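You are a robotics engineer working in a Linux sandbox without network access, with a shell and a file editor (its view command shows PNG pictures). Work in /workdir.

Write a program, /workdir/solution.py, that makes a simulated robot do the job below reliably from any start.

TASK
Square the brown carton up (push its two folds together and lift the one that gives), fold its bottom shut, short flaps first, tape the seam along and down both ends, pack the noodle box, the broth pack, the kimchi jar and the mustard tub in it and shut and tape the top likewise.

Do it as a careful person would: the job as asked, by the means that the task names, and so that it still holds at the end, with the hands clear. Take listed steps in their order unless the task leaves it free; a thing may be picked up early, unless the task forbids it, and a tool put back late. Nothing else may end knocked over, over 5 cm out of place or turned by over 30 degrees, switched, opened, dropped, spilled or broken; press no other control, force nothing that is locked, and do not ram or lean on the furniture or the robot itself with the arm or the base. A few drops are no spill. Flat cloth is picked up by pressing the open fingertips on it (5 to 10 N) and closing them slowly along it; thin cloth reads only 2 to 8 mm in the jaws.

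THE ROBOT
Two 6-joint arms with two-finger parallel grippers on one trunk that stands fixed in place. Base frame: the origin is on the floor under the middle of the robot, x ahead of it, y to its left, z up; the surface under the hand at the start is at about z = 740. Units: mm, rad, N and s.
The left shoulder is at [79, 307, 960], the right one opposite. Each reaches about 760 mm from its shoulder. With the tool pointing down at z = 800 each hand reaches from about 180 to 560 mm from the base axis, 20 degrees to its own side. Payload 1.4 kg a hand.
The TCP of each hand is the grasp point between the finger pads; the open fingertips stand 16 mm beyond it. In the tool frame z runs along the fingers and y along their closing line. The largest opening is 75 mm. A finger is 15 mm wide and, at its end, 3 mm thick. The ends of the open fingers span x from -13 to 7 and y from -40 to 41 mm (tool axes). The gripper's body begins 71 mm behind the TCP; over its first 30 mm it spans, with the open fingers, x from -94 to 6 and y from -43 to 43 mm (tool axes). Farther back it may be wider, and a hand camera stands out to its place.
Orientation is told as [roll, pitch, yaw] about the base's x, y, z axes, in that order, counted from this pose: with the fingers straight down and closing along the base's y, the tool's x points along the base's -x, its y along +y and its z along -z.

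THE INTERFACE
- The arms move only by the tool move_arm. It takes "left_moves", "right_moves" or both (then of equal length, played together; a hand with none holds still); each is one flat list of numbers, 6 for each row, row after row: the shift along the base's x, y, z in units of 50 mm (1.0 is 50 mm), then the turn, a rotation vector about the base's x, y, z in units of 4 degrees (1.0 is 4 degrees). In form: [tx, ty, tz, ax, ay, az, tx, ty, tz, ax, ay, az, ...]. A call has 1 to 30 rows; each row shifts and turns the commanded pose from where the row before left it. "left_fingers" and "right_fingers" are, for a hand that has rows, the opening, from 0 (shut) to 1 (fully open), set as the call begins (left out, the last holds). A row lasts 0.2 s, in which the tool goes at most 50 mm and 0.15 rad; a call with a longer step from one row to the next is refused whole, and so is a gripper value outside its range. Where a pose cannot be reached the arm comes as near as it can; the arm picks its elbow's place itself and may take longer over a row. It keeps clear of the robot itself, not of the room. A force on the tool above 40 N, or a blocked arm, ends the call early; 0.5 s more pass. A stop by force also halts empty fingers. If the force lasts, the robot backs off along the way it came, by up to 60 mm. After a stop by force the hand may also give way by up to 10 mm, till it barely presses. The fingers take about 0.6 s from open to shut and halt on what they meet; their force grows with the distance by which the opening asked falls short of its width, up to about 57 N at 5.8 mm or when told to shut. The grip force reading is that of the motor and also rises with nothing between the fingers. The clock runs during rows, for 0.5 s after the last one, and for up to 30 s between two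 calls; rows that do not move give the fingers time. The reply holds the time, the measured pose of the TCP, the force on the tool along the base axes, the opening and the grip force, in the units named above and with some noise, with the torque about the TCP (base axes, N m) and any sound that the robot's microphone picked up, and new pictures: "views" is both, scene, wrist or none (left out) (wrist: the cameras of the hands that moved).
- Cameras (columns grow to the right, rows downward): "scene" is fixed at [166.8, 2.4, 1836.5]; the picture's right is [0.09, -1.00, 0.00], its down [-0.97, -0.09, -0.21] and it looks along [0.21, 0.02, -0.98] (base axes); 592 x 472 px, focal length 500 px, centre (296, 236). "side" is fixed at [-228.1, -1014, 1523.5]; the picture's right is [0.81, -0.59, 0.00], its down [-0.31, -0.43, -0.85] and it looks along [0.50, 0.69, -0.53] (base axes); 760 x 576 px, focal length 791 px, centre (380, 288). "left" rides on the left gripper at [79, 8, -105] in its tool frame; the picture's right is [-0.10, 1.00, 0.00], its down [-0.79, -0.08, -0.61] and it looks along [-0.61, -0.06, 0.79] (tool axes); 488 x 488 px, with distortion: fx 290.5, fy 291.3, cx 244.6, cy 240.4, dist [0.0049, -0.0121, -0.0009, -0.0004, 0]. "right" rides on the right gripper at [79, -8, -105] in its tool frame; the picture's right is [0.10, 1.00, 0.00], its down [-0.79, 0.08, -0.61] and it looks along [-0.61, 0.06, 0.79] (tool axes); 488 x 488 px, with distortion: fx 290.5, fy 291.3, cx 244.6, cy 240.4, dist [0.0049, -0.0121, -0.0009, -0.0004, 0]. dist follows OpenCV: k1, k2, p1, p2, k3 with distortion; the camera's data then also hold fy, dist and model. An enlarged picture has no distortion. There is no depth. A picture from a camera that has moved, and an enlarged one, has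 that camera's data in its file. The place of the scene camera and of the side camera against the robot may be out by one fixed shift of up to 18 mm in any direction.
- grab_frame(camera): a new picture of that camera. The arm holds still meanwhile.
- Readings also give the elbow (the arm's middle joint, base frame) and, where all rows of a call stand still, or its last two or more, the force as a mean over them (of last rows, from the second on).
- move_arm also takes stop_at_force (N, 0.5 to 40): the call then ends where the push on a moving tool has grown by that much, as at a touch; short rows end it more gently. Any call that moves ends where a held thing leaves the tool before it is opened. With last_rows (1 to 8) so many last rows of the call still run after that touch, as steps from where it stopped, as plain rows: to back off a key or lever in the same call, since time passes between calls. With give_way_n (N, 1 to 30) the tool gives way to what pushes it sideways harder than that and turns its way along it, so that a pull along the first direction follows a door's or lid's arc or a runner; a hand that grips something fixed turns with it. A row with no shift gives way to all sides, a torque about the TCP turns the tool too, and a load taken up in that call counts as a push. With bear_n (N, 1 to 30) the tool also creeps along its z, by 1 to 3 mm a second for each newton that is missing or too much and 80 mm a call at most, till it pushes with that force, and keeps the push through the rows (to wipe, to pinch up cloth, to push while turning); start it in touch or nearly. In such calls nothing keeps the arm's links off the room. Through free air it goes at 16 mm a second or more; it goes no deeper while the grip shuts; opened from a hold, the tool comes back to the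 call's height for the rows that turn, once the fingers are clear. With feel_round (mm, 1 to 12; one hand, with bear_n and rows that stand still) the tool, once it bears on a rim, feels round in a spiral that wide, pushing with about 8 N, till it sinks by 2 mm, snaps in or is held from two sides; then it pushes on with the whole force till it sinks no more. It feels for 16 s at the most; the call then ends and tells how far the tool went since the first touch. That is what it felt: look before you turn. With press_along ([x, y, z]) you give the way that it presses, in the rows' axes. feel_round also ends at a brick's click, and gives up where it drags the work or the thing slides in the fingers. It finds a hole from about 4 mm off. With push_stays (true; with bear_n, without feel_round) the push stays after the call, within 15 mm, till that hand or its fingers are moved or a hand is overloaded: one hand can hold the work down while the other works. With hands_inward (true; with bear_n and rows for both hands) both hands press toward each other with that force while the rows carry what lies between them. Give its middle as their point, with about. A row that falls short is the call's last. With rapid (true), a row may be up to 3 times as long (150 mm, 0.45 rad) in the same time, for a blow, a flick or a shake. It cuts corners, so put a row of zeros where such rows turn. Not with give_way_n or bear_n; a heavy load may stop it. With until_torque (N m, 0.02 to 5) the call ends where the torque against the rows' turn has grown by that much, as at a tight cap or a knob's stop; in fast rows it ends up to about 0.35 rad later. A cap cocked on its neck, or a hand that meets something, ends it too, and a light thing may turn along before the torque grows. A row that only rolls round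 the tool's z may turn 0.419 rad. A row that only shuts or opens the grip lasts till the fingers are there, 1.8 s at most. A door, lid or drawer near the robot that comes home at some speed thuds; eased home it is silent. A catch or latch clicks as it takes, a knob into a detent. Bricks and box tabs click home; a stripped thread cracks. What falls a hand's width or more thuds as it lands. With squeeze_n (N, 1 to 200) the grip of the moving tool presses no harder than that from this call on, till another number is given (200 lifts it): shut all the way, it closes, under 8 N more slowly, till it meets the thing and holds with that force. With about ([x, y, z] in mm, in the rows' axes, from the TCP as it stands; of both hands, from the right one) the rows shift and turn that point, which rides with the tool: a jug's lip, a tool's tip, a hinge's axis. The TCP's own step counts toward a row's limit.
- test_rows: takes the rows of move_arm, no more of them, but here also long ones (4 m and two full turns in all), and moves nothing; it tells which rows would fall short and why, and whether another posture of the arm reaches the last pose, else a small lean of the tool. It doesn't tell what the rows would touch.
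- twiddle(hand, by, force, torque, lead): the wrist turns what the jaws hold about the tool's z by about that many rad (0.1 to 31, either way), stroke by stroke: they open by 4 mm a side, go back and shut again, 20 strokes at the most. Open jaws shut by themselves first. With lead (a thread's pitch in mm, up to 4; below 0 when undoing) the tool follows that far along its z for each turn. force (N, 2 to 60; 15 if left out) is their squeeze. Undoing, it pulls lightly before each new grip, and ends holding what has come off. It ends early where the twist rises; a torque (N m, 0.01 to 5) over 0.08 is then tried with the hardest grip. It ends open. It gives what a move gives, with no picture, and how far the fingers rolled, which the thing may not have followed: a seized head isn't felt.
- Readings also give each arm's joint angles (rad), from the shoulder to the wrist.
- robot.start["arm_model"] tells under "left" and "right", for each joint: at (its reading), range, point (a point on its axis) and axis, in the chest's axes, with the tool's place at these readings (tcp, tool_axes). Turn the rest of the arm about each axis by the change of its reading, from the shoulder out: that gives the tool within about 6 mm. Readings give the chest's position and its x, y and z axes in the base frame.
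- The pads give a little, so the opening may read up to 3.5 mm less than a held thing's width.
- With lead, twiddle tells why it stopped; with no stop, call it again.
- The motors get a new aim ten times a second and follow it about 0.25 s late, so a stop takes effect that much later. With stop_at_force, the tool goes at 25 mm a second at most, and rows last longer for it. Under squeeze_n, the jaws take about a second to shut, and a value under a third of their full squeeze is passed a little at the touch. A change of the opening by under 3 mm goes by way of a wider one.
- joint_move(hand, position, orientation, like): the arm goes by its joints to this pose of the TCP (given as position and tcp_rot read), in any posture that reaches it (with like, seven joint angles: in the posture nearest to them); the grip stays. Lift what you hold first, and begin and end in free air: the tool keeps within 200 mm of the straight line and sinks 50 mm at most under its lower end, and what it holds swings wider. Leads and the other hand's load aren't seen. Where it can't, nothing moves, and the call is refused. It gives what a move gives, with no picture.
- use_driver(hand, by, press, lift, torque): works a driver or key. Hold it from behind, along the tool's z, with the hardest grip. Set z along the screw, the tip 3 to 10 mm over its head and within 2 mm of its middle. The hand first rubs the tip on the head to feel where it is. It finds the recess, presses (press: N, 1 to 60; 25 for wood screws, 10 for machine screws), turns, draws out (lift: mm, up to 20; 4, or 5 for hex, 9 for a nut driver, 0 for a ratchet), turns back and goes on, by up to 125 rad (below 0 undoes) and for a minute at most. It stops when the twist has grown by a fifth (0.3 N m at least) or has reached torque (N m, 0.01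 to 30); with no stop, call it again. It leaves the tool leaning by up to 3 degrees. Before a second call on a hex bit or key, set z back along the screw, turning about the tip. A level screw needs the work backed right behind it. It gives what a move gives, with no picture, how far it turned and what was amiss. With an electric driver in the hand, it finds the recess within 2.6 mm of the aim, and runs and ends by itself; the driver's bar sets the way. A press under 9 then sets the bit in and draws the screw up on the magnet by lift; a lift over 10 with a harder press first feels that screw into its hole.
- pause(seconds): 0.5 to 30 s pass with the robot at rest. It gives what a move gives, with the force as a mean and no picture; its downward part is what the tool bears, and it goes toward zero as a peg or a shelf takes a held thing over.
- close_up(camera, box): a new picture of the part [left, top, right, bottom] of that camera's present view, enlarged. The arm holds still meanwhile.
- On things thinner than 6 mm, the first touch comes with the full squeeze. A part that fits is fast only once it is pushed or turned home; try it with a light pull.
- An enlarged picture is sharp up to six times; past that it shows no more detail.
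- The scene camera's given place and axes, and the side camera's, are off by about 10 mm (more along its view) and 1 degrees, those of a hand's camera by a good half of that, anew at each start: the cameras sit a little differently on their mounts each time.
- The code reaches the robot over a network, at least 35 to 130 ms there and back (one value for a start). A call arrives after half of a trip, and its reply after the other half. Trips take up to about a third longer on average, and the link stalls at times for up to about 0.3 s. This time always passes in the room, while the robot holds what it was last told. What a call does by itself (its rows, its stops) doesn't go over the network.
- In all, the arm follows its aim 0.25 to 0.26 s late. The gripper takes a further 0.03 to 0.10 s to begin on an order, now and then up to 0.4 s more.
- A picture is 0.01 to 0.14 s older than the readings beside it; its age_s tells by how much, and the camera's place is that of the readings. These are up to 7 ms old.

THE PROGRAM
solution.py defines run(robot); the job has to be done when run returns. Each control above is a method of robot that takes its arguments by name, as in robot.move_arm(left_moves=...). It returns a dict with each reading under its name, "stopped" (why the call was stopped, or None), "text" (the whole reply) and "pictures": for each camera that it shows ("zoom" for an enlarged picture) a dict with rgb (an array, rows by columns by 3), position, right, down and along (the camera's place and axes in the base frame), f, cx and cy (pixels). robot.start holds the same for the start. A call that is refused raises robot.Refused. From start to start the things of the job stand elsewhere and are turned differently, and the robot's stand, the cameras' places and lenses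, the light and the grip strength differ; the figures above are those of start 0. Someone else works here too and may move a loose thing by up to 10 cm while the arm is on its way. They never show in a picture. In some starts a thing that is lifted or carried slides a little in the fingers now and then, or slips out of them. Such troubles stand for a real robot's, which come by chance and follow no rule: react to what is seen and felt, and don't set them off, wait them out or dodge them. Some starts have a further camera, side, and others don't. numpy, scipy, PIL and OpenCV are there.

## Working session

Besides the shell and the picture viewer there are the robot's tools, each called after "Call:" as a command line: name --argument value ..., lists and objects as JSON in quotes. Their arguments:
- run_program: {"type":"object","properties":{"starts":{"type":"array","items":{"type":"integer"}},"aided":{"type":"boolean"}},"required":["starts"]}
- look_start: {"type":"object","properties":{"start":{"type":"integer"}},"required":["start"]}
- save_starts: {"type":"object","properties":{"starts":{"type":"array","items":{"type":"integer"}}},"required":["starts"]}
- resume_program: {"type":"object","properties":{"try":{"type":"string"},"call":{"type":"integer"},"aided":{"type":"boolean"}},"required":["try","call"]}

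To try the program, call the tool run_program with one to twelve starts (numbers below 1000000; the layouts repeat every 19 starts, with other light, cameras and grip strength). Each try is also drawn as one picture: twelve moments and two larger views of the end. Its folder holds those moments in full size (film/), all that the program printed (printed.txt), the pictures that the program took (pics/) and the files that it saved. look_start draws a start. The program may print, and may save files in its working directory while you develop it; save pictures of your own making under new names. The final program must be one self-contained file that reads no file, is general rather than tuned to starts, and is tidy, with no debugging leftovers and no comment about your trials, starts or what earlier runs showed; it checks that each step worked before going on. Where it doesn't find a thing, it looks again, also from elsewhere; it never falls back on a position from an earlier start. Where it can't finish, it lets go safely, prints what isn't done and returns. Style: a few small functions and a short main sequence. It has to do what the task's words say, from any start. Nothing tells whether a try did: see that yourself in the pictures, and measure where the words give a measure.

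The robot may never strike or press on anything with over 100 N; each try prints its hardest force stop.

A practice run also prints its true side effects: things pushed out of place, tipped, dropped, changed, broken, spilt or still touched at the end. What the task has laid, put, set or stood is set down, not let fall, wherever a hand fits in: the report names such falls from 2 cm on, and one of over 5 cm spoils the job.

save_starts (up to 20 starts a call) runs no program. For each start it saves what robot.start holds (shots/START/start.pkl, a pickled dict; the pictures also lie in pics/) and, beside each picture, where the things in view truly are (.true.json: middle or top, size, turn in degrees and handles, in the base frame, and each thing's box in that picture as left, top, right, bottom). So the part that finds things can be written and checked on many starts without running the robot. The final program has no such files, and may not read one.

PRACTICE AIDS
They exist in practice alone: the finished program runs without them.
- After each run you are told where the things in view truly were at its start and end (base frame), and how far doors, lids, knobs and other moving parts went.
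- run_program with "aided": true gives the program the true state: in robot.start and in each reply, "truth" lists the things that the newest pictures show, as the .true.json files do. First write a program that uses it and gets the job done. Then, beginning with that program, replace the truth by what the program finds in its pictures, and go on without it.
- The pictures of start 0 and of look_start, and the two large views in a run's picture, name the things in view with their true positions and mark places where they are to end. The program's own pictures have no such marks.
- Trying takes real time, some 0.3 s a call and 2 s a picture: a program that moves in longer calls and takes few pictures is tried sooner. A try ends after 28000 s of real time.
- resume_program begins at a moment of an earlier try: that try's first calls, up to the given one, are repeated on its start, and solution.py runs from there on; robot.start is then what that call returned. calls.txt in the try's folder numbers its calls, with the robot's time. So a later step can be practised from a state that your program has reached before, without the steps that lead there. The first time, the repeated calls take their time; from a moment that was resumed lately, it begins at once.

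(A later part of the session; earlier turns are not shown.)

View /workdir/view/m0.png

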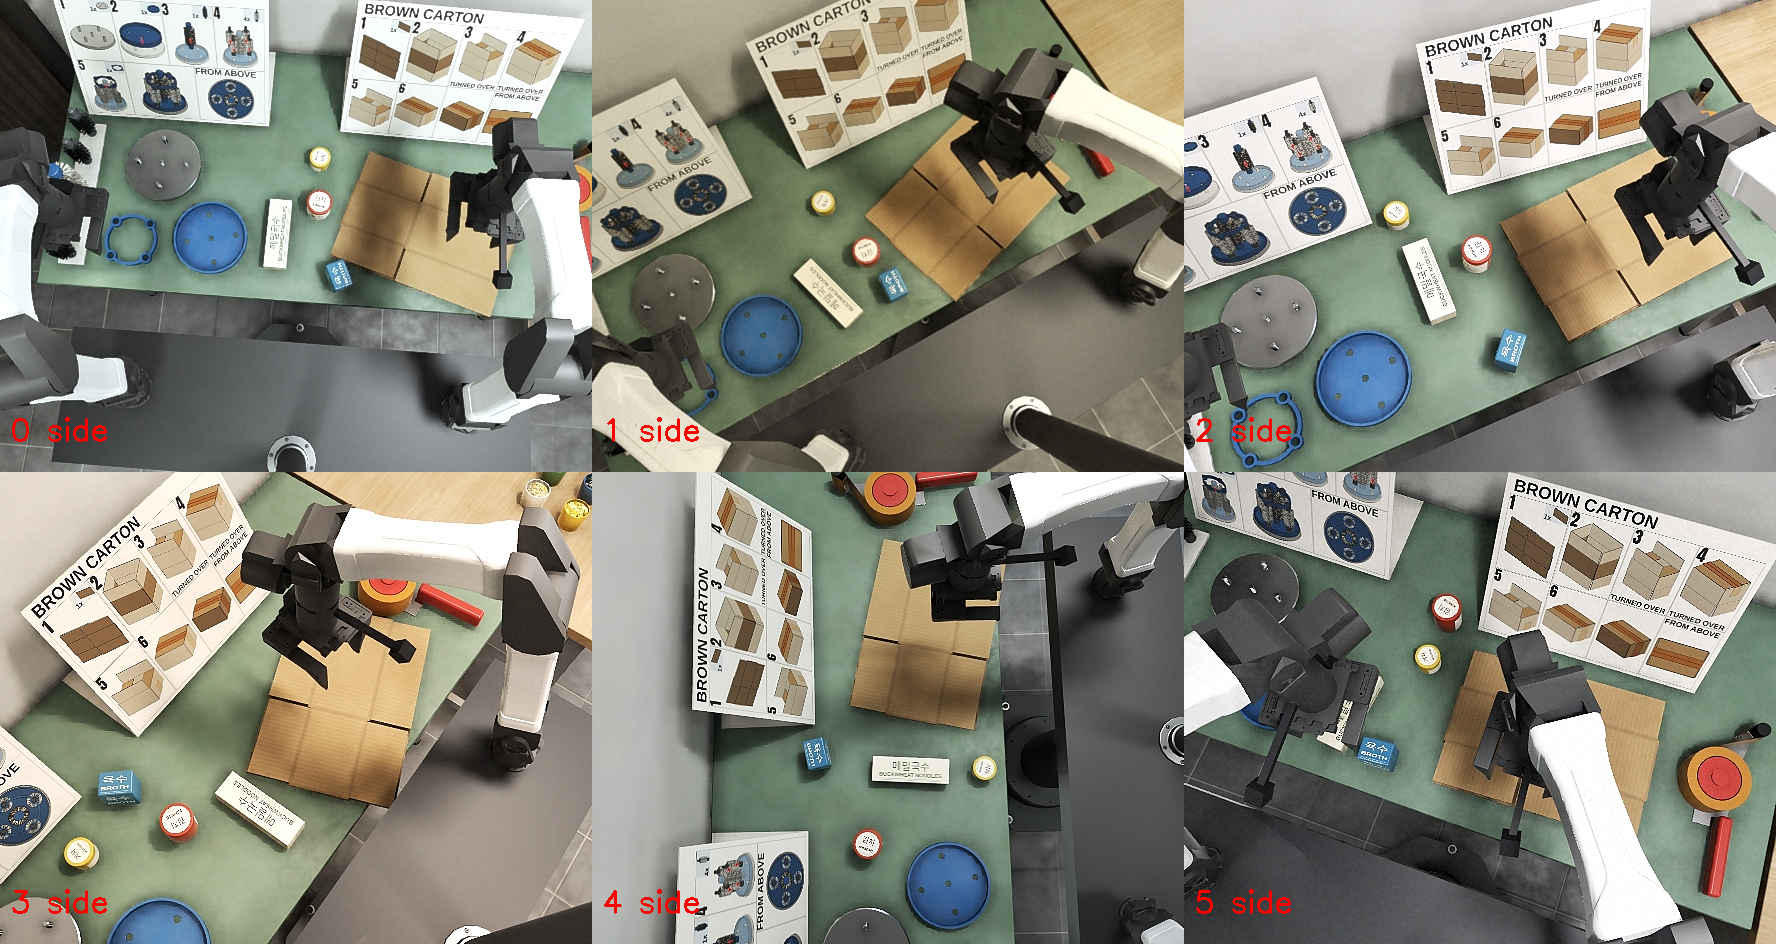

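View /workdir/view/m1.png

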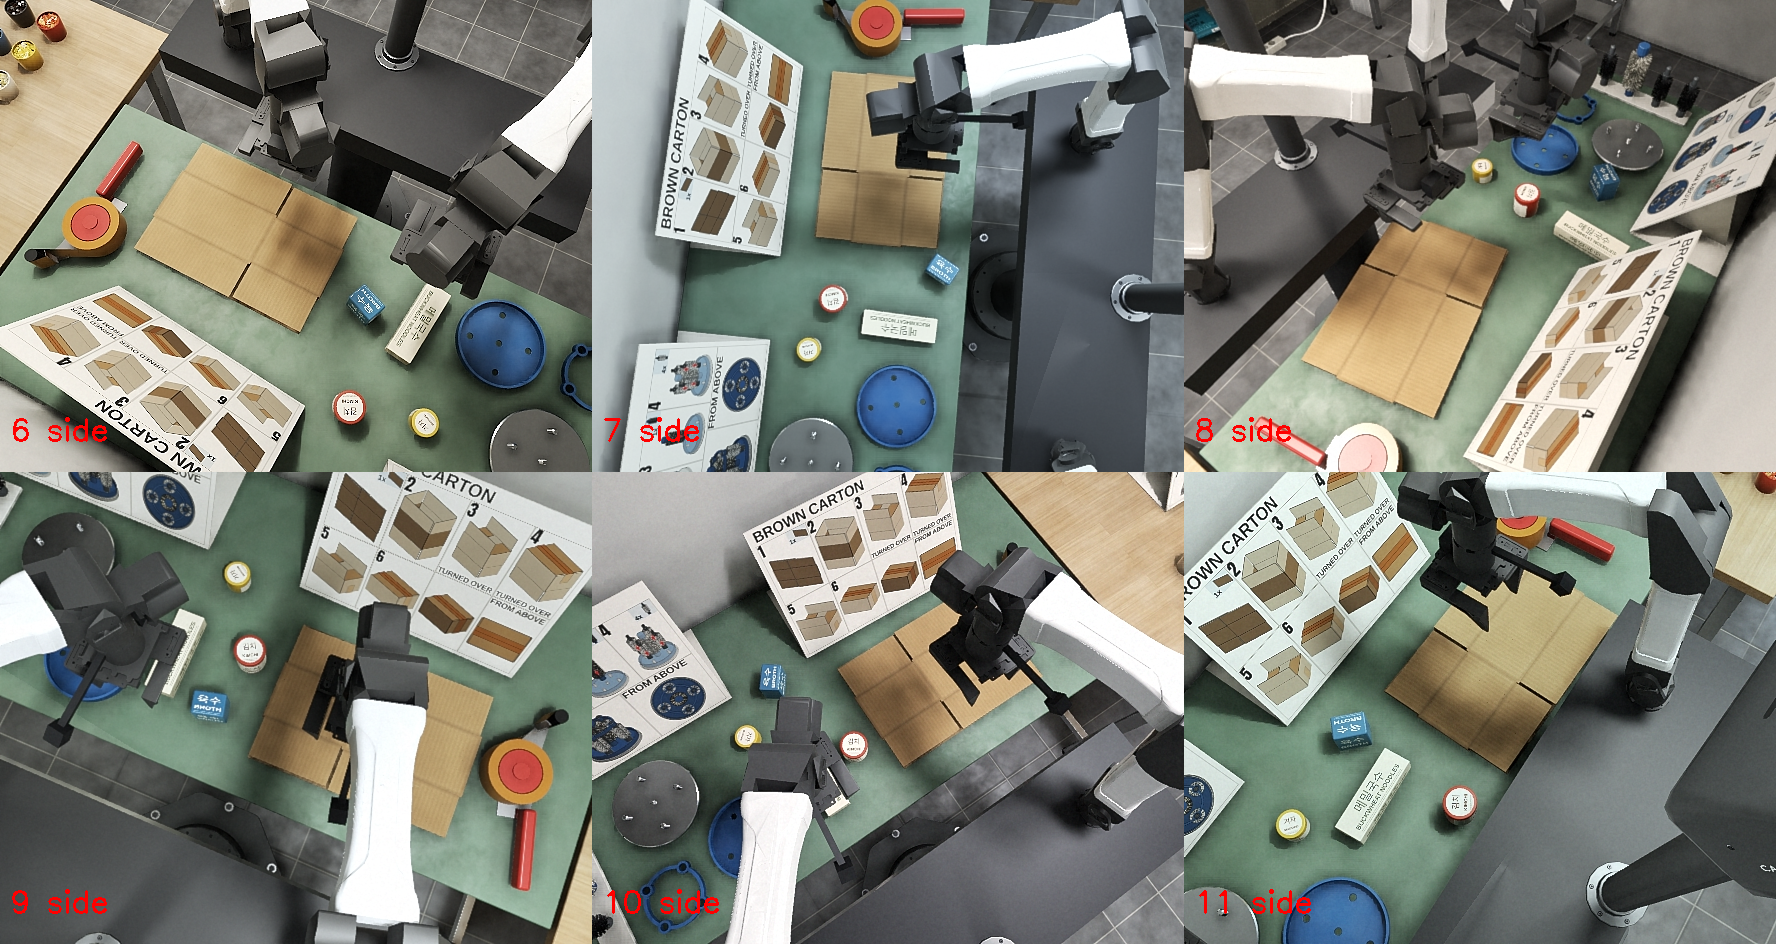

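View /workdir/view/m2.png

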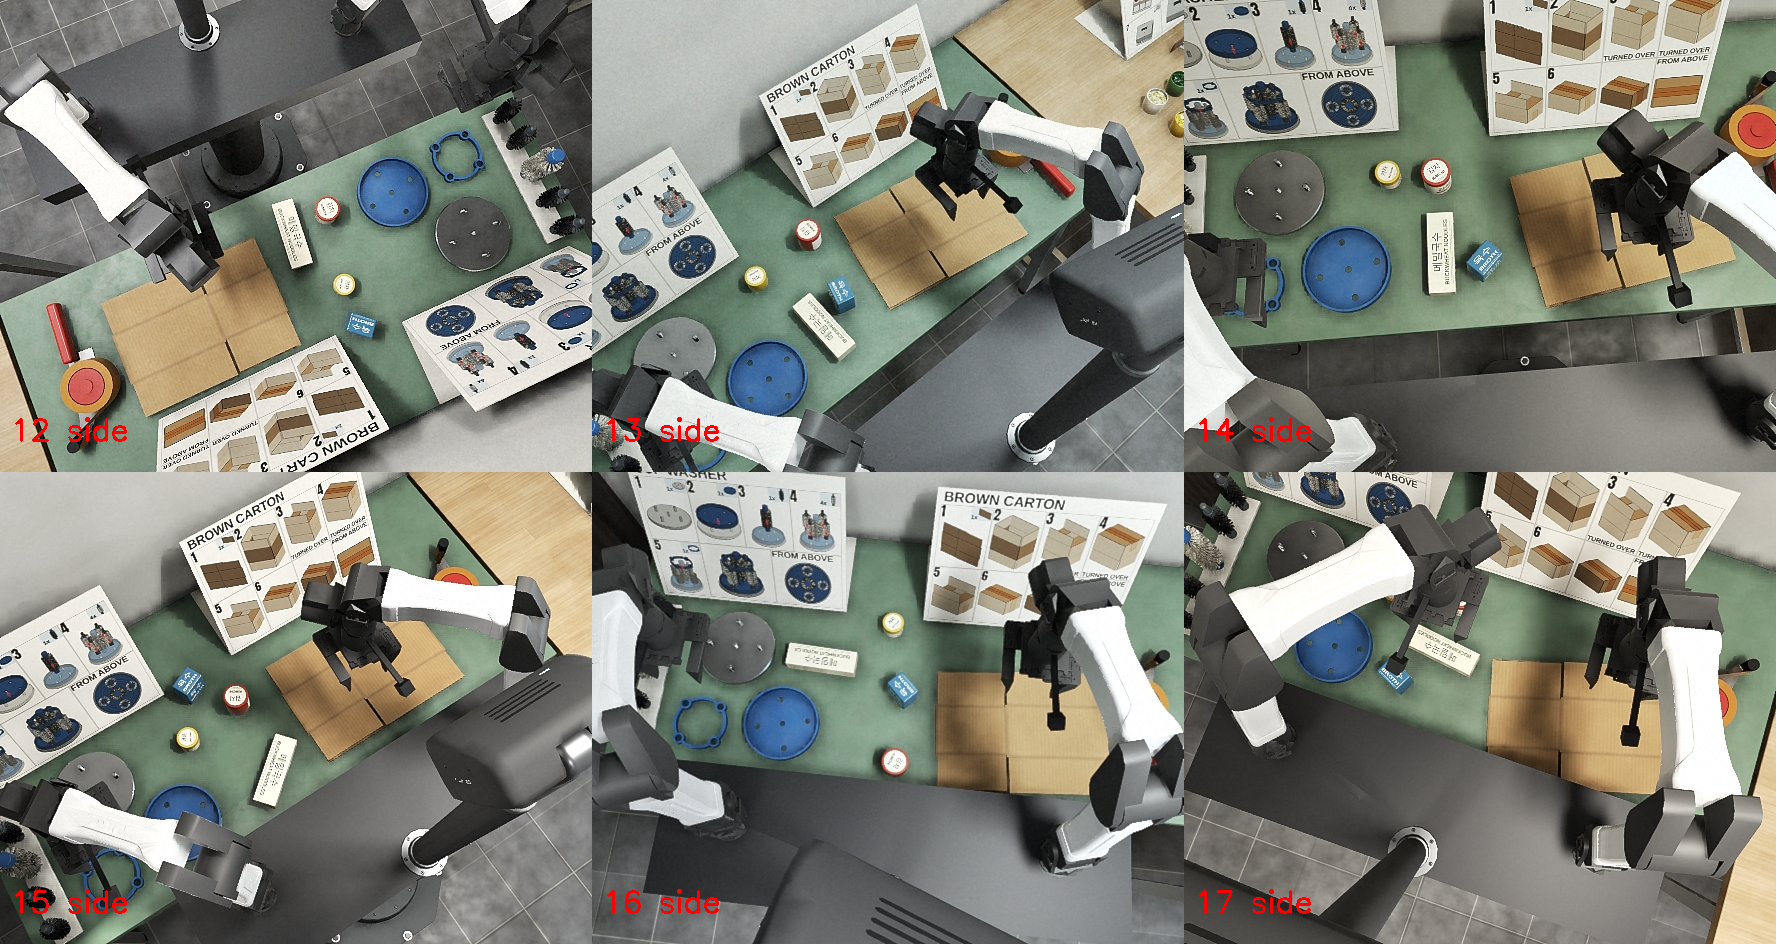

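```bash
cd /workdir; cat > tools/t.py <<'E'
import json,glob,numpy as np
names=set()
for s in range(19):
    T={}
    for f in glob.glob(f'shots/{s}/pics/*.true.json'):
        for t in json.load(open(f))['things']: T[t['name']]=t
    names|=set(T)
    print('---',s)
    for n in ['noodle box','broth pack','kimchi jar','mustard tub']:
        if n in T: print('  ',n[:6],T[n]['centre'],T[n]['size'],T[n]['yaw'],end=';')
    print()
    for n in T:
        if 'tape' in n or 'inside' in n or n in('brown carton back wall',): print('  ',{k:v for k,v in T[n].items() if k not in('box','moves','shut_open')})
print(names)
E
python3 tools/t.py
cat > solution.py <<'E'
import numpy as np
def run(robot):
    r=robot.move_arm(right_moves=[-0.3,-0.6,0.3,0,0,0]*5,views='both')
    print(r['text'])
    robot.close_up(camera='scene',box=[330,0,592,160])
    robot.close_up(camera='side',box=[470,130,760,400])
    robot.close_up(camera='side',box=[550,390,760,550])
    robot.close_up(camera='side',box=[320,280,600,490])
    print(r['truth'])
E
```

```text
--- 0
   noodle [392.0, 62.0, 757.0] [150.0, 48.0, 34.0] -1.0;   broth  [307.0, -72.0, 772.0] [56.0, 40.0, 64.0] 24.0;   kimchi [460.0, -22.0, 770.0] [54.0, 54.0, 60.0] -100.0;   mustar [569.0, -18.0, 760.0] [46.0, 46.0, 40.0] 170.0;
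   {'name': 'brown carton inside', 'top': [400.0, -180.0, 818.0], 'size': [208.0, 138.0], 'yaw': -107.0}
   {'name': 'brown carton back wall', 'centre': [403.0, -338.0, 751.0], 'axis': [-0.96, 0.3, 0.0], 'pivot': [371.0, -443.0, 749.0], 'now': 178.0}
--- 1
   noodle [334.0, 205.0, 757.0] [150.0, 48.0, 34.0] 17.0;   broth  [284.0, 83.0, 772.0] [56.0, 40.0, 64.0] -2.0;   kimchi [368.0, 99.0, 770.0] [54.0, 54.0, 60.0] 83.0;   mustar [506.0, 127.0, 760.0] [46.0, 46.0, 40.0] 123.0;
   {'name': 'brown carton inside', 'top': [307.0, -93.0, 818.0], 'size': [208.0, 138.0], 'yaw': -73.0}
   {'name': 'brown carton back wall', 'centre': [400.0, -221.0, 751.0], 'axis': [-0.95, -0.3, 0.0], 'pivot': [433.0, -326.0, 749.0], 'now': 178.0}
--- 2
   noodle [444.0, 47.0, 757.0] [150.0, 48.0, 34.0] 0.0;   broth  [268.0, -35.0, 772.0] [56.0, 40.0, 64.0] -41.0;   kimchi [452.0, -50.0, 770.0] [54.0, 54.0, 60.0] -175.0;   mustar [586.0, 57.0, 760.0] [46.0, 46.0, 40.0] -150.0;
   {'name': 'brown carton inside', 'top': [335.0, -241.0, 818.0], 'size': [208.0, 138.0], 'yaw': -85.0}
   {'name': 'brown carton back wall', 'centre': [397.0, -386.0, 751.0], 'axis': [-1.0, -0.08, 0.0], 'pivot': [406.0, -496.0, 749.0], 'now': 178.0}
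--- 3
   noodle [338.0, -7.0, 757.0] [150.0, 48.0, 34.0] 1.0;   broth  [545.0, 107.0, 772.0] [56.0, 40.0, 64.0] -138.0;   kimchi [426.0, 92.0, 770.0] [54.0, 54.0, 60.0] 67.0;   mustar [522.0, 223.0, 760.0] [46.0, 46.0, 40.0] -3.0;
   {'name': 'brown carton inside', 'top': [276.0, -215.0, 818.0], 'size': [208.0, 138.0], 'yaw': -68.0}
   {'name': 'brown carton back wall', 'centre': [379.0, -336.0, 751.0], 'axis': [-0.93, -0.38, 0.0], 'pivot': [420.0, -438.0, 749.0], 'now': 178.0}
--- 4
   noodle [443.0, 39.0, 757.0] [150.0, 48.0, 34.0] 176.0;   broth  [626.0, 5.0, 772.0] [56.0, 40.0, 64.0] 102.0;   kimchi [528.0, 176.0, 770.0] [54.0, 54.0, 60.0] 160.0;   mustar [299.0, 38.0, 760.0] [46.0, 46.0, 40.0] 73.0;
   {'name': 'brown carton inside', 'top': [366.0, -161.0, 818.0], 'size': [208.0, 138.0], 'yaw': -103.0}
   {'name': 'brown carton back wall', 'centre': [382.0, -318.0, 751.0], 'axis': [-0.98, 0.22, 0.0], 'pivot': [358.0, -426.0, 749.0], 'now': 178.0}
--- 5
   noodle [378.0, 216.0, 757.0] [150.0, 48.0, 34.0] -6.0;   broth  [317.0, 135.0, 772.0] [56.0, 40.0, 64.0] -85.0;   kimchi [607.0, 116.0, 770.0] [54.0, 54.0, 60.0] 74.0;   mustar [513.0, 119.0, 760.0] [46.0, 46.0, 40.0] 41.0;
   {'name': 'brown carton inside', 'top': [391.0, -69.0, 818.0], 'size': [208.0, 138.0], 'yaw': -87.0}
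   {'name': 'brown carton back wall', 'centre': [448.0, -216.0, 751.0], 'axis': [-1.0, -0.04, 0.0], 'pivot': [452.0, -326.0, 749.0], 'now': 178.0}
--- 6
   noodle [411.0, 259.0, 757.0] [150.0, 48.0, 34.0] -8.0;   broth  [429.0, 158.0, 772.0] [56.0, 40.0, 64.0] -113.0;   kimchi [604.0, 205.0, 770.0] [54.0, 54.0, 60.0] -64.0;   mustar [568.0, 332.0, 760.0] [46.0, 46.0, 40.0] -113.0;
   {'name': 'brown carton inside', 'top': [346.0, -35.0, 818.0], 'size': [208.0, 138.0], 'yaw': -90.0}
   {'name': 'brown carton back wall', 'centre': [395.0, -185.0, 751.0], 'axis': [-1.0, 0.0, 0.0], 'pivot': [395.0, -295.0, 749.0], 'now': 178.0}
--- 7
   noodle [385.0, 100.0, 757.0] [150.0, 48.0, 34.0] -2.0;   broth  [310.0, -22.0, 772.0] [56.0, 40.0, 64.0] 151.0;   kimchi [523.0, 57.0, 770.0] [54.0, 54.0, 60.0] 16.0;   mustar [563.0, 163.0, 760.0] [46.0, 46.0, 40.0] 17.0;
   {'name': 'brown carton inside', 'top': [400.0, -175.0, 818.0], 'size': [208.0, 138.0], 'yaw': -90.0}
   {'name': 'brown carton back wall', 'centre': [450.0, -325.0, 751.0], 'axis': [-1.0, 0.0, 0.0], 'pivot': [450.0, -435.0, 749.0], 'now': 178.0}
--- 8
   noodle [541.0, 230.0, 757.0] [150.0, 48.0, 34.0] -3.0;   broth  [497.0, 374.0, 772.0] [56.0, 40.0, 64.0] 140.0;   kimchi [381.0, 232.0, 770.0] [54.0, 54.0, 60.0] -80.0;   mustar [249.0, 254.0, 760.0] [46.0, 46.0, 40.0] 129.0;
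   {'name': 'brown carton inside', 'top': [256.0, -26.0, 818.0], 'size': [208.0, 138.0], 'yaw': -78.0}
   {'name': 'brown carton back wall', 'centre': [336.0, -162.0, 751.0], 'axis': [-0.98, -0.21, 0.0], 'pivot': [360.0, -270.0, 749.0], 'now': 178.0}
--- 9
   noodle [439.0, 121.0, 757.0] [150.0, 48.0, 34.0] 1.0;   broth  [373.0, 21.0, 772.0] [56.0, 40.0, 64.0] -75.0;   kimchi [485.0, -4.0, 770.0] [54.0, 54.0, 60.0] -62.0;   mustar [613.0, 77.0, 760.0] [46.0, 46.0, 40.0] 56.0;
   {'name': 'brown carton inside', 'top': [402.0, -175.0, 818.0], 'size': [208.0, 138.0], 'yaw': -90.0}
   {'name': 'brown carton back wall', 'centre': [453.0, -324.0, 751.0], 'axis': [-1.0, -0.01, 0.0], 'pivot': [454.0, -434.0, 749.0], 'now': 178.0}
--- 10
   noodle [396.0, 88.0, 757.0] [150.0, 48.0, 34.0] 0.0;   broth  [619.0, 63.0, 772.0] [56.0, 40.0, 64.0] -35.0;   kimchi [408.0, -4.0, 770.0] [54.0, 54.0, 60.0] -122.0;   mustar [546.0, 166.0, 760.0] [46.0, 46.0, 40.0] 133.0;
   {'name': 'brown carton inside', 'top': [400.0, -175.0, 818.0], 'size': [208.0, 138.0], 'yaw': -90.0}
   {'name': 'brown carton back wall', 'centre': [450.0, -325.0, 751.0], 'axis': [-1.0, 0.0, 0.0], 'pivot': [450.0, -435.0, 749.0], 'now': 178.0}
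--- 11
   noodle [350.0, 59.0, 757.0] [150.0, 48.0, 34.0] -86.0;   broth  [442.0, -8.0, 772.0] [56.0, 40.0, 64.0] 45.0;   kimchi [220.0, 0.0, 770.0] [54.0, 54.0, 60.0] -58.0;   mustar [428.0, 169.0, 760.0] [46.0, 46.0, 40.0] -130.0;
   {'name': 'brown carton inside', 'top': [265.0, -204.0, 818.0], 'size': [208.0, 138.0], 'yaw': -92.0}
   {'name': 'brown carton back wall', 'centre': [309.0, -356.0, 751.0], 'axis': [-1.0, 0.04, 0.0], 'pivot': [305.0, -466.0, 749.0], 'now': 178.0}
--- 12
   noodle [423.0, 11.0, 757.0] [150.0, 48.0, 34.0] -6.0;   broth  [664.0, 64.0, 772.0] [56.0, 40.0, 64.0] -131.0;   kimchi [407.0, 102.0, 770.0] [54.0, 54.0, 60.0] -3.0;   mustar [571.0, 69.0, 760.0] [46.0, 46.0, 40.0] -36.0;
   {'name': 'brown carton inside', 'top': [473.0, -177.0, 818.0], 'size': [208.0, 138.0], 'yaw': -90.0}
   {'name': 'brown carton back wall', 'centre': [524.0, -326.0, 751.0], 'axis': [-1.0, -0.01, 0.0], 'pivot': [525.0, -436.0, 749.0], 'now': 178.0}
--- 13
   noodle [390.0, 156.0, 757.0] [150.0, 48.0, 34.0] 3.0;   broth  [420.0, 87.0, 772.0] [56.0, 40.0, 64.0] 168.0;   kimchi [580.0, 58.0, 770.0] [54.0, 54.0, 60.0] 4.0;   mustar [569.0, 207.0, 760.0] [46.0, 46.0, 40.0] 83.0;
   {'name': 'brown carton inside', 'top': [400.0, -99.0, 818.0], 'size': [208.0, 138.0], 'yaw': -99.0}
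   {'name': 'brown carton back wall', 'centre': [425.0, -255.0, 751.0], 'axis': [-0.99, 0.16, 0.0], 'pivot': [408.0, -363.0, 749.0], 'now': 178.0}
--- 14
   noodle [388.0, 185.0, 757.0] [150.0, 48.0, 34.0] -2.0;   broth  [364.0, 107.0, 772.0] [56.0, 40.0, 64.0] -45.0;   kimchi [534.0, 184.0, 770.0] [54.0, 54.0, 60.0] -59.0;   mustar [548.0, 276.0, 760.0] [46.0, 46.0, 40.0] -20.0;
   {'name': 'brown carton inside', 'top': [373.0, -90.0, 818.0], 'size': [208.0, 138.0], 'yaw': -80.0}
   {'name': 'brown carton back wall', 'centre': [447.0, -229.0, 751.0], 'axis': [-0.99, -0.17, 0.0], 'pivot': [465.0, -338.0, 749.0], 'now': 178.0}
--- 15
   noodle [262.0, 141.0, 757.0] [150.0, 48.0, 34.0] 130.0;   broth  [524.0, 200.0, 772.0] [56.0, 40.0, 64.0] -65.0;   kimchi [439.0, 129.0, 770.0] [54.0, 54.0, 60.0] 57.0;   mustar [421.0, 262.0, 760.0] [46.0, 46.0, 40.0] -29.0;
   {'name': 'brown carton inside', 'top': [300.0, -75.0, 818.0], 'size': [208.0, 138.0], 'yaw': -90.0}
   {'name': 'brown carton back wall', 'centre': [350.0, -225.0, 751.0], 'axis': [-1.0, 0.0, 0.0], 'pivot': [350.0, -335.0, 749.0], 'now': 178.0}
--- 16
   noodle [423.0, 191.0, 757.0] [150.0, 48.0, 34.0] 87.0;   broth  [367.0, 9.0, 772.0] [56.0, 40.0, 64.0] 45.0;   kimchi [210.0, 10.0, 770.0] [54.0, 54.0, 60.0] 156.0;   mustar [519.0, 44.0, 760.0] [46.0, 46.0, 40.0] -37.0;
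   {'name': 'brown carton inside', 'top': [256.0, -184.0, 818.0], 'size': [208.0, 138.0], 'yaw': -86.0}
   {'name': 'brown carton back wall', 'centre': [317.0, -330.0, 751.0], 'axis': [-1.0, -0.08, 0.0], 'pivot': [325.0, -440.0, 749.0], 'now': 178.0}
--- 17
   noodle [337.0, 89.0, 757.0] [150.0, 48.0, 34.0] 82.0;   broth  [252.0, 158.0, 772.0] [56.0, 40.0, 64.0] -115.0;   kimchi [449.0, 85.0, 770.0] [54.0, 54.0, 60.0] -114.0;   mustar [420.0, 224.0, 760.0] [46.0, 46.0, 40.0] 29.0;
   {'name': 'brown carton inside', 'top': [213.0, -168.0, 818.0], 'size': [208.0, 138.0], 'yaw': -74.0}
   {'name': 'brown carton back wall', 'centre': [302.0, -298.0, 751.0], 'axis': [-0.96, -0.28, 0.0], 'pivot': [332.0, -404.0, 749.0], 'now': 178.0}
   {'name': 'red tape gun', 'centre': [366.0, -462.0, 769.0], 'size': [307.0, 125.0, 58.0], 'yaw': -1.0, 'tilt': 0, 'foot_top_z': [740.0, 798.0], 'handles': [[272.0, -478.0, 769.0]]}
--- 18
   noodle [278.0, 154.0, 757.0] [150.0, 48.0, 34.0] 15.0;   broth  [210.0, 42.0, 772.0] [56.0, 40.0, 64.0] 109.0;   kimchi [428.0, 83.0, 770.0] [54.0, 54.0, 60.0] 166.0;   mustar [452.0, 171.0, 760.0] [46.0, 46.0, 40.0] -173.0;
   {'name': 'brown carton inside', 'top': [244.0, -167.0, 818.0], 'size': [208.0, 138.0], 'yaw': -59.0}
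   {'name': 'brown carton back wall', 'centre': [364.0, -269.0, 751.0], 'axis': [-0.86, -0.52, 0.0], 'pivot': [421.0, -363.0, 749.0], 'now': 178.0}
{'brown carton left bottom flap', 'splash pan', 'broth pack', 'red tape gun', 'tie ring', 'noodle box', 'brown carton front bottom flap', 'brown carton back bottom flap', 'kimchi jar', 'mustard tub', 'brown carton left wall', 'brown carton right top flap', 'cup washer foot', 'brown carton inside', 'brown carton right bottom flap', 'brown carton front top flap', 'brown carton left top flap', 'brown carton back top flap', 'brown carton', 'brown carton back wall', 'brown carton right wall'}
```

Call:
run_program --starts '[0]' --aided true

```text
start 0: the program ran to its end; ended at 2 s after 5 calls; force stops 0; side effects: none; picture: runs/002_start0/film.png
truly, at the start (base frame, mm): noodle box middle [392.0, 62.0, 757.0], turned -1.0 degrees; brown carton inside top [400.0, -180.0, 818.0], turned -107.0 degrees; broth pack middle [307.0, -72.0, 772.0], turned 24.0 degrees; kimchi jar middle [460.0, -22.0, 770.0], turned -100.0 degrees; mustard tub middle [569.0, -18.0, 760.0], turned 170.0 degrees; brown carton back bottom flap middle [314.0, -310.0, 751.0], turned to 0.0 degrees (shut 90.0, open 0.0); brown carton back wall middle [403.0, -338.0, 751.0], turned to 178.0 degrees (shut 90.0, open 0.0); tie ring middle [358.0, 385.0, 746.0], turned -45.0 degrees; brown carton right bottom flap middle [307.0, -345.0, 744.0], turned to -0.0 degrees (shut 90.0, open 0.0); brown carton right wall middle [393.0, -372.0, 744.0], turned to 2.0 degrees (shut 90.0, open 0.0); brown carton front bottom flap middle [358.0, -167.0, 742.0], turned to 0.0 degrees (shut 90.0, open 0.0); brown carton back top flap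 middle [493.0, -366.0, 751.0], turned to 0.0 degrees (shut 90.0, open 0.0); brown carton left bottom flap middle [372.0, -135.0, 748.0], turned to 0.0 degrees (shut 90.0, open 0.0); brown carton left wall middle [458.0, -162.0, 748.0], turned to 2.0 degrees (shut 90.0, open 0.0); brown carton right top flap middle [479.0, -398.0, 744.0], turned to -0.0 degrees (shut 90.0, open 0.0); brown carton front top flap middle [537.0, -223.0, 742.0], turned to 0.0 degrees (shut 90.0, open 0.0)
truly, at the end (base frame, mm): noodle box middle [392.0, 62.0, 757.0], turned -1.0 degrees; brown carton inside top [400.0, -180.0, 818.0], turned -107.0 degrees; broth pack middle [307.0, -72.0, 772.0], turned 24.0 degrees; kimchi jar middle [460.0, -22.0, 770.0], turned -100.0 degrees; mustard tub middle [569.0, -18.0, 760.0], turned 170.0 degrees; tie ring middle [358.0, 385.0, 746.0], turned -45.0 degrees; brown carton right bottom flap middle [307.0, -345.0, 744.0], turned to -0.0 degrees (shut 90.0, open 0.0); brown carton back bottom flap middle [314.0, -310.0, 751.0], turned to 0.0 degrees (shut 90.0, open 0.0); splash pan middle [375.0, 210.0, 749.0], turned -78.0 degrees; brown carton right wall middle [393.0, -372.0, 744.0], turned to 2.0 degrees (shut 90.0, open 0.0); brown carton back wall middle [403.0, -338.0, 751.0], turned to 178.0 degrees (shut 90.0, open 0.0); cup washer foot middle [535.0, 335.0, 759.0], turned -90.0 degrees; brown carton right top flap middle [479.0, -398.0, 744.0], turned to -0.0 degrees (shut 90.0, open 0.0); brown carton back top flap middle [493.0, -366.0, 751.0], turned to 0.0 degrees (shut 90.0, open 0.0); red tape gun middle [496.0, -577.0, 769.0], turned 1.0 degrees; brown carton front bottom flap middle [358.0, -167.0, 742.0], turned to 0.0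 degrees (shut 90.0, open 0.0)
truly, parts that move: brown carton back bottom flap turns from 90 (shut) to 0 (open) degrees: 0 at the start, 0 to 0 on the way, 0 at the end; brown carton back wall turns from 90 (shut) to 0 (open) degrees: 178 at the start, 178 to 178 on the way, 178 at the end; brown carton right bottom flap turns from 90 (shut) to 0 (open) degrees: -0 at the start, -0 to -0 on the way, -0 at the end; brown carton right wall turns from 90 (shut) to 0 (open) degrees: 2 at the start, 2 to 2 on the way, 2 at the end; brown carton front bottom flap turns from 90 (shut) to 0 (open) degrees: 0 at the start, 0 to 0 on the way, 0 at the end; brown carton back top flap turns from 90 (shut) to 0 (open) degrees: 0 at the start, 0 to 0 on the way, 0 at the end; brown carton left bottom flap turns from 90 (shut) to 0 (open) degrees: 0 at the start, 0 to 0 on the way, 0 at the end; brown carton left wall turns from 90 (shut) to 0 (open) degrees: 2 at the start, 2 to 2 on the way, 2 at the end
'size': [56.0, 40.0, 64.0], 'yaw': 24.0, 'tilt': 0, 'foot_top_z': [740.0, 804.0]}, {'name': 'kimchi jar', 'centre': [460.0, -22.0, 770.0], 'size': [54.0, 54.0, 60.0], 'yaw': -100.0, 'tilt': 0, 'foot_top_z': [740.0, 800.0]}, {'name': 'mustard tub', 'centre': [569.0, -18.0, 760.0], 'size': [46.0, 46.0, 40.0], 'yaw': 170.0, 'tilt': 0, 'foot_top_z': [740.0, 780.0]}, {'name': 'tie ring', 'centre': [358.0, 385.0, 746.0], 'size': [131.0, 130.0, 12.0], 'yaw': -45.0, 'tilt': 0, 'foot_top_z': [740.0, 752.0]}, {'name': 'brown carton right bottom flap', 'centre': [307.0, -345.0, 744.0], 'handles': [[286.0, -313.0, 744.0]], 'moves': 'turns', 'axis': [0.3, 0.95, -0.03], 'pivot': [343.0, -356.0, 744.0], 'now': -0.0, 'shut_open': [90.0, 0.0]}, {'name': 'brown carton back bottom flap', 'centre':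 [314.0, -310.0, 751.0], 'handles': [[275.0, -336.0, 751.0]], 'moves': 'turns', 'axis': [-0.3, -0.96, 0.0], 'pivot': [350.0, -322.0, 751.0], 'now': 0.0, 'shut_open': [90.0, 0.0]}, {'name': 'splash pan', 'centre': [375.0, 210.0, 749.0], 'size': [160.0, 160.0, 18.0], 'yaw': -78.0, 'tilt': 0, 'foot_top_z': [740.0, 758.0]}, {'name': 'brown carton right wall', 'centre': [393.0, -372.0, 744.0], 'moves': 'turns', 'axis': [-0.96, 0.3, 0.0], 'pivot': [415.0, -300.0, 743.0], 'now': 2.0, 'shut_open': [90.0, 0.0]}, {'name': 'brown carton back wall', 'centre': [403.0, -338.0, 751.0], 'moves': 'turns', 'axis': [-0.96, 0.3, 0.0], 'pivot': [371.0, -443.0, 749.0], 'now': 178.0, 'shut_open': [90.0, 0.0]}, {'name': 'cup washer foot', 'centre': [535.0, 335.0, 759.0], 'size': [170.0, 170.0, 37.0], 'yaw': -90.0, 'tilt': 0, 'foot_top_z': [740.0, 777.0]}, {'name': 'brown carton right top flap', 'centre': [479.0, -398.0, 744.0], 'handles': [[507.0, -407.0, 744.0]], 'moves': 'turns', 'axis': [-0.3, -0.95, 0.03], 'pivot': [442.0, -387.0, 744.0], 'now': -0.0, 'shut_open': [90.0, 0.0]}, {'name': 'brown carton back top flap', 'centre': [493.0, -366.0, 751.0], 'handles': [[521.0, -375.0, 751.0]], 'moves': 'turns', 'axis': [0.3, 0.96, 0.0], 'pivot': [456.0, -355.0, 751.0], 'now': 0.0, 'shut_open': [90.0, 0.0]}, {'name': 'red tape gun', 'centre': [496.0, -577.0, 769.0], 'size': [307.0, 125.0, 58.0], 'yaw': 1.0, 'tilt': 0, 'foot_top_z': [740.0, 798.0], 'handles': [[403.0, -596.0, 769.0]]}, {'name': 'brown carton front bottom flap', 'centre': [358.0, -167.0, 742.0], 'handles': [[340.0, -124.0, 742.0]], 'moves': 'turns', 'axis': [0.3, 0.96, 0.0], 'pivot': [395.0, -179.0, 742.0], 'now': 0.0, 'shut_open': [90.0, 0.0]}]
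```

```bash
cd /workdir; ls -R runs/002_start0; cat runs/002_start0/calls.txt; cat > tools/cat.py <<'E'
import sys,cv2,numpy as np
# usage: cat.py out cols scale files...
out,cols,sc=sys.argv[1],int(sys.argv[2]),float(sys.argv[3])
ims=[cv2.imread(f) for f in sys.argv[4:]]
ims=[cv2.resize(i,None,fx=sc,fy=sc,interpolation=cv2.INTER_AREA if sc<1 else cv2.INTER_CUBIC) for i in ims]
H=max(i.shape[0] for i in ims);W=max(i.shape[1] for i in ims)
def pad(i,f):
    o=np.zeros((H,W,3),np.uint8);o[:i.shape[0],:i.shape[1]]=i
    cv2.putText(o,f.split('/')[-1][:-4],(4,14),0,0.5,(0,0,255),1);return o
ims=[pad(i,f) for i,f in zip(ims,sys.argv[4:])]
while len(ims)%cols: ims.append(np.zeros((H,W,3),np.uint8))
a=np.vstack([np.hstack(ims[r:r+cols]) for r in range(0,len(ims),cols)])
cv2.imwrite(out,a);print(a.shape)
E
python3 tools/cat.py view/a.png 2 1 runs/002_start0/pics/*zoom*.png
```

```text
runs/002_start0:
calls.txt
film
film.png
pics
printed.txt
solution.py

runs/002_start0/film:
00_0s.png
01_0s.png
02_0s.png
03_2s.png
04_2s.png
05_2s.png
06_2s.png
07_2s.png
08_2s.png
09_2s.png
10_2s.png
11_2s.png

runs/002_start0/pics:
000_left.json
000_left.png
000_right.json
000_right.png
000_scene.json
000_scene.png
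000_side.json
000_side.png
001_right.json
001_right.png
001_scene.json
001_scene.png
002_zoom.json
002_zoom.png
003_zoom.json
003_zoom.png
004_zoom.json
004_zoom.png
005_zoom.json
005_zoom.png
1 1.6 s move_arm
2 1.7 s close_up
3 1.9 s close_up
4 1.9 s close_up
5 2.1 s close_up
(1152, 1520, 3)
```

View /workdir/view/a.png

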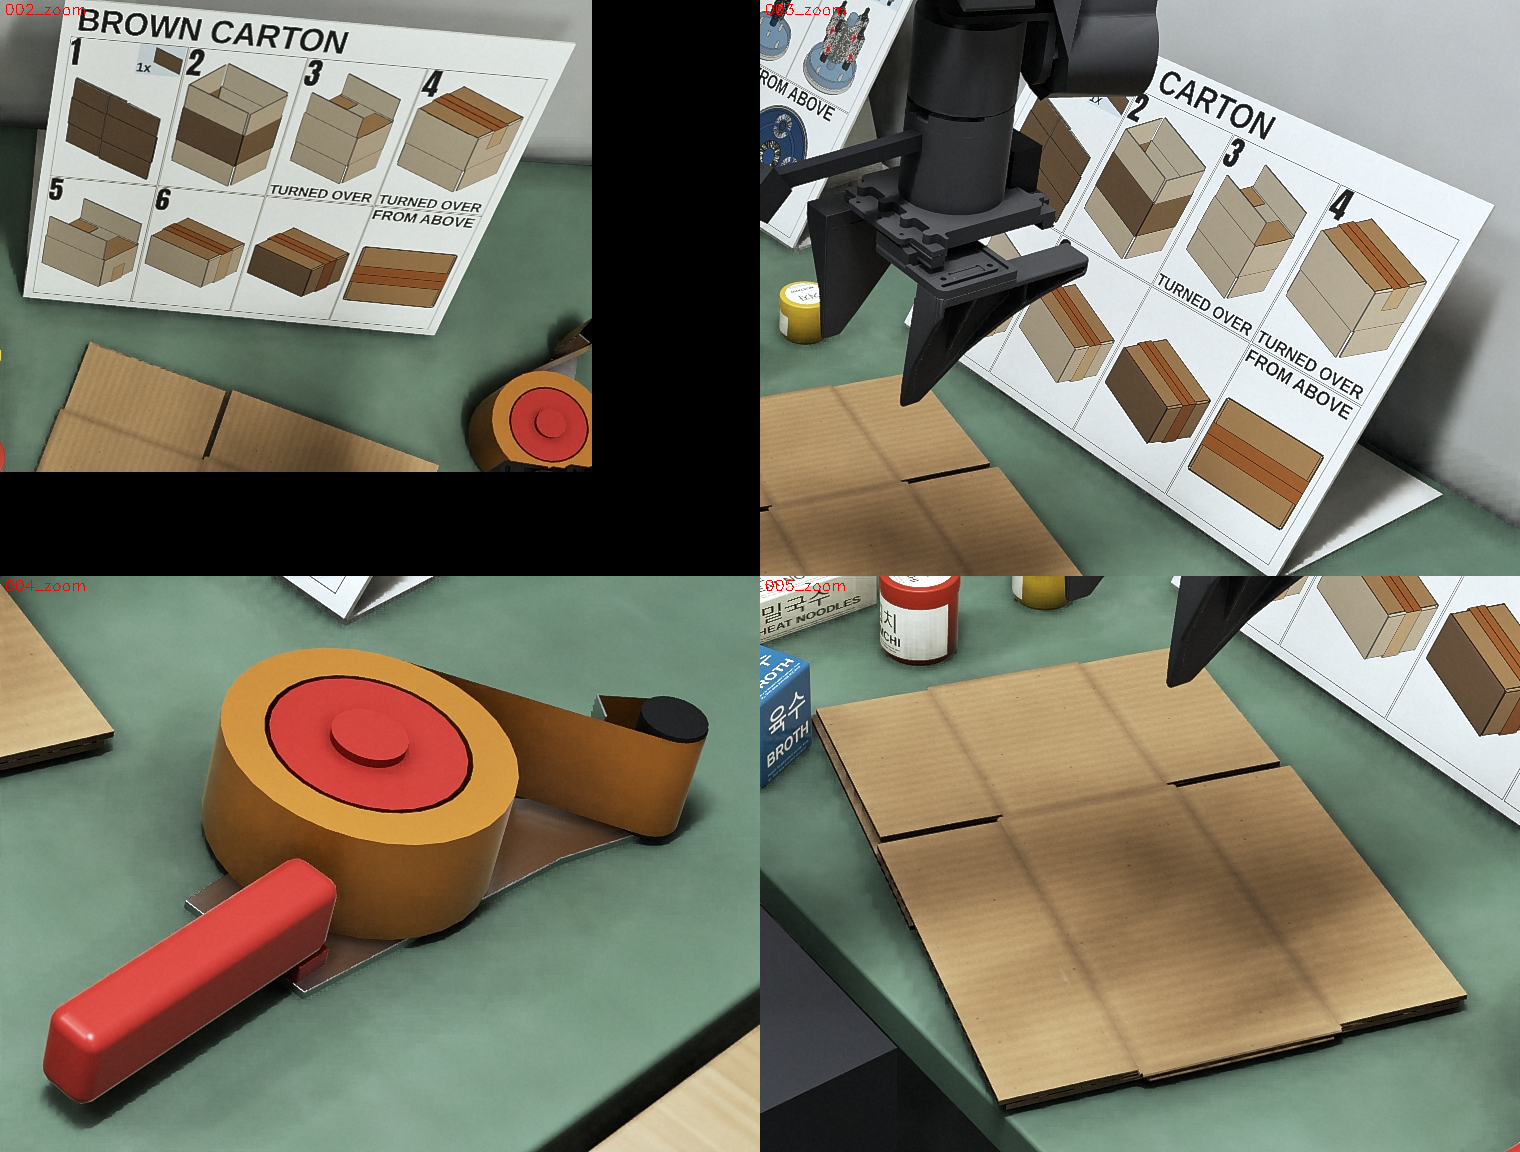

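```bash
cd /workdir
cat > solution.py <<'E'
import numpy as np, time
def show(r,h='right'):
    print(r['t'],r[h+'_position'],r[h+'_tcp_rot'],r[h+'_force'],r[h+'_torque'],r[h+'_grip_width'],r['stopped'])
def run(robot):
    import os; print(os.getcwd(), os.listdir('.'))
    print([m for m in dir(robot) if not m.startswith('_')])
    show(robot.start)
    for i in range(3): show(robot.move_arm(right_moves=[0]*6))
    for i in range(2):
        show(robot.move_arm(right_moves=[0,0,-0.5,0,0,0]*4))
        show(robot.move_arm(right_moves=[0]*6))
        show(robot.move_arm(right_moves=[0,0,0.5,0,0,0]*4))
        show(robot.move_arm(right_moves=[0]*6))
    for i in range(2):
        show(robot.move_arm(right_moves=[0,0.5,0,0,0,0]*4))
        show(robot.move_arm(right_moves=[0,-0.5,0,0,0,0]*4))
    for i in range(2):
        show(robot.move_arm(right_moves=[0.5,0,0,0,0,0]*4))
        show(robot.move_arm(right_moves=[-0.5,0,0,0,0,0]*4))
    for i in range(6):
        show(robot.move_arm(right_moves=[0,0,0.04,0,0,0]))
    r=robot.move_arm(right_moves=[0,-0.5,-0.1,0,0,0]*6,right_fingers=0); print(r['text'])
    robot.close_up(camera='side',box=[400,100,700,400])
    r=robot.move_arm(right_moves=[0,0,0,0,0,1.5]*10,right_fingers=0); show(r)
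    robot.close_up(camera='side',box=[400,100,700,400])
    r=robot.move_arm(right_moves=[0,0,0,0,0,-1.5]*19,right_fingers=1); show(r)
    robot.close_up(camera='side',box=[400,100,700,400])
    r=robot.move_arm(right_moves=[0,0,0,0,0,0]*5,right_fingers=0); show(r)
    robot.close_up(camera='side',box=[400,100,700,400])
    print(robot.test_rows(right_moves=[8,0,0,0,0,0]))
    r=robot.move_arm(right_moves=[0,0.5,-0.1,0,0,9/8]*8,right_fingers=0); show(r)
    r=robot.move_arm(right_moves=[0,0,-0.2,0,0,0]*20,stop_at_force=5); print(r['text'])
    for i in range(3): show(robot.move_arm(right_moves=[0]*6))
    show(robot.move_arm(right_moves=[0,0,0.5,0,0,0]*4))
E
```

```text
(no output)
```

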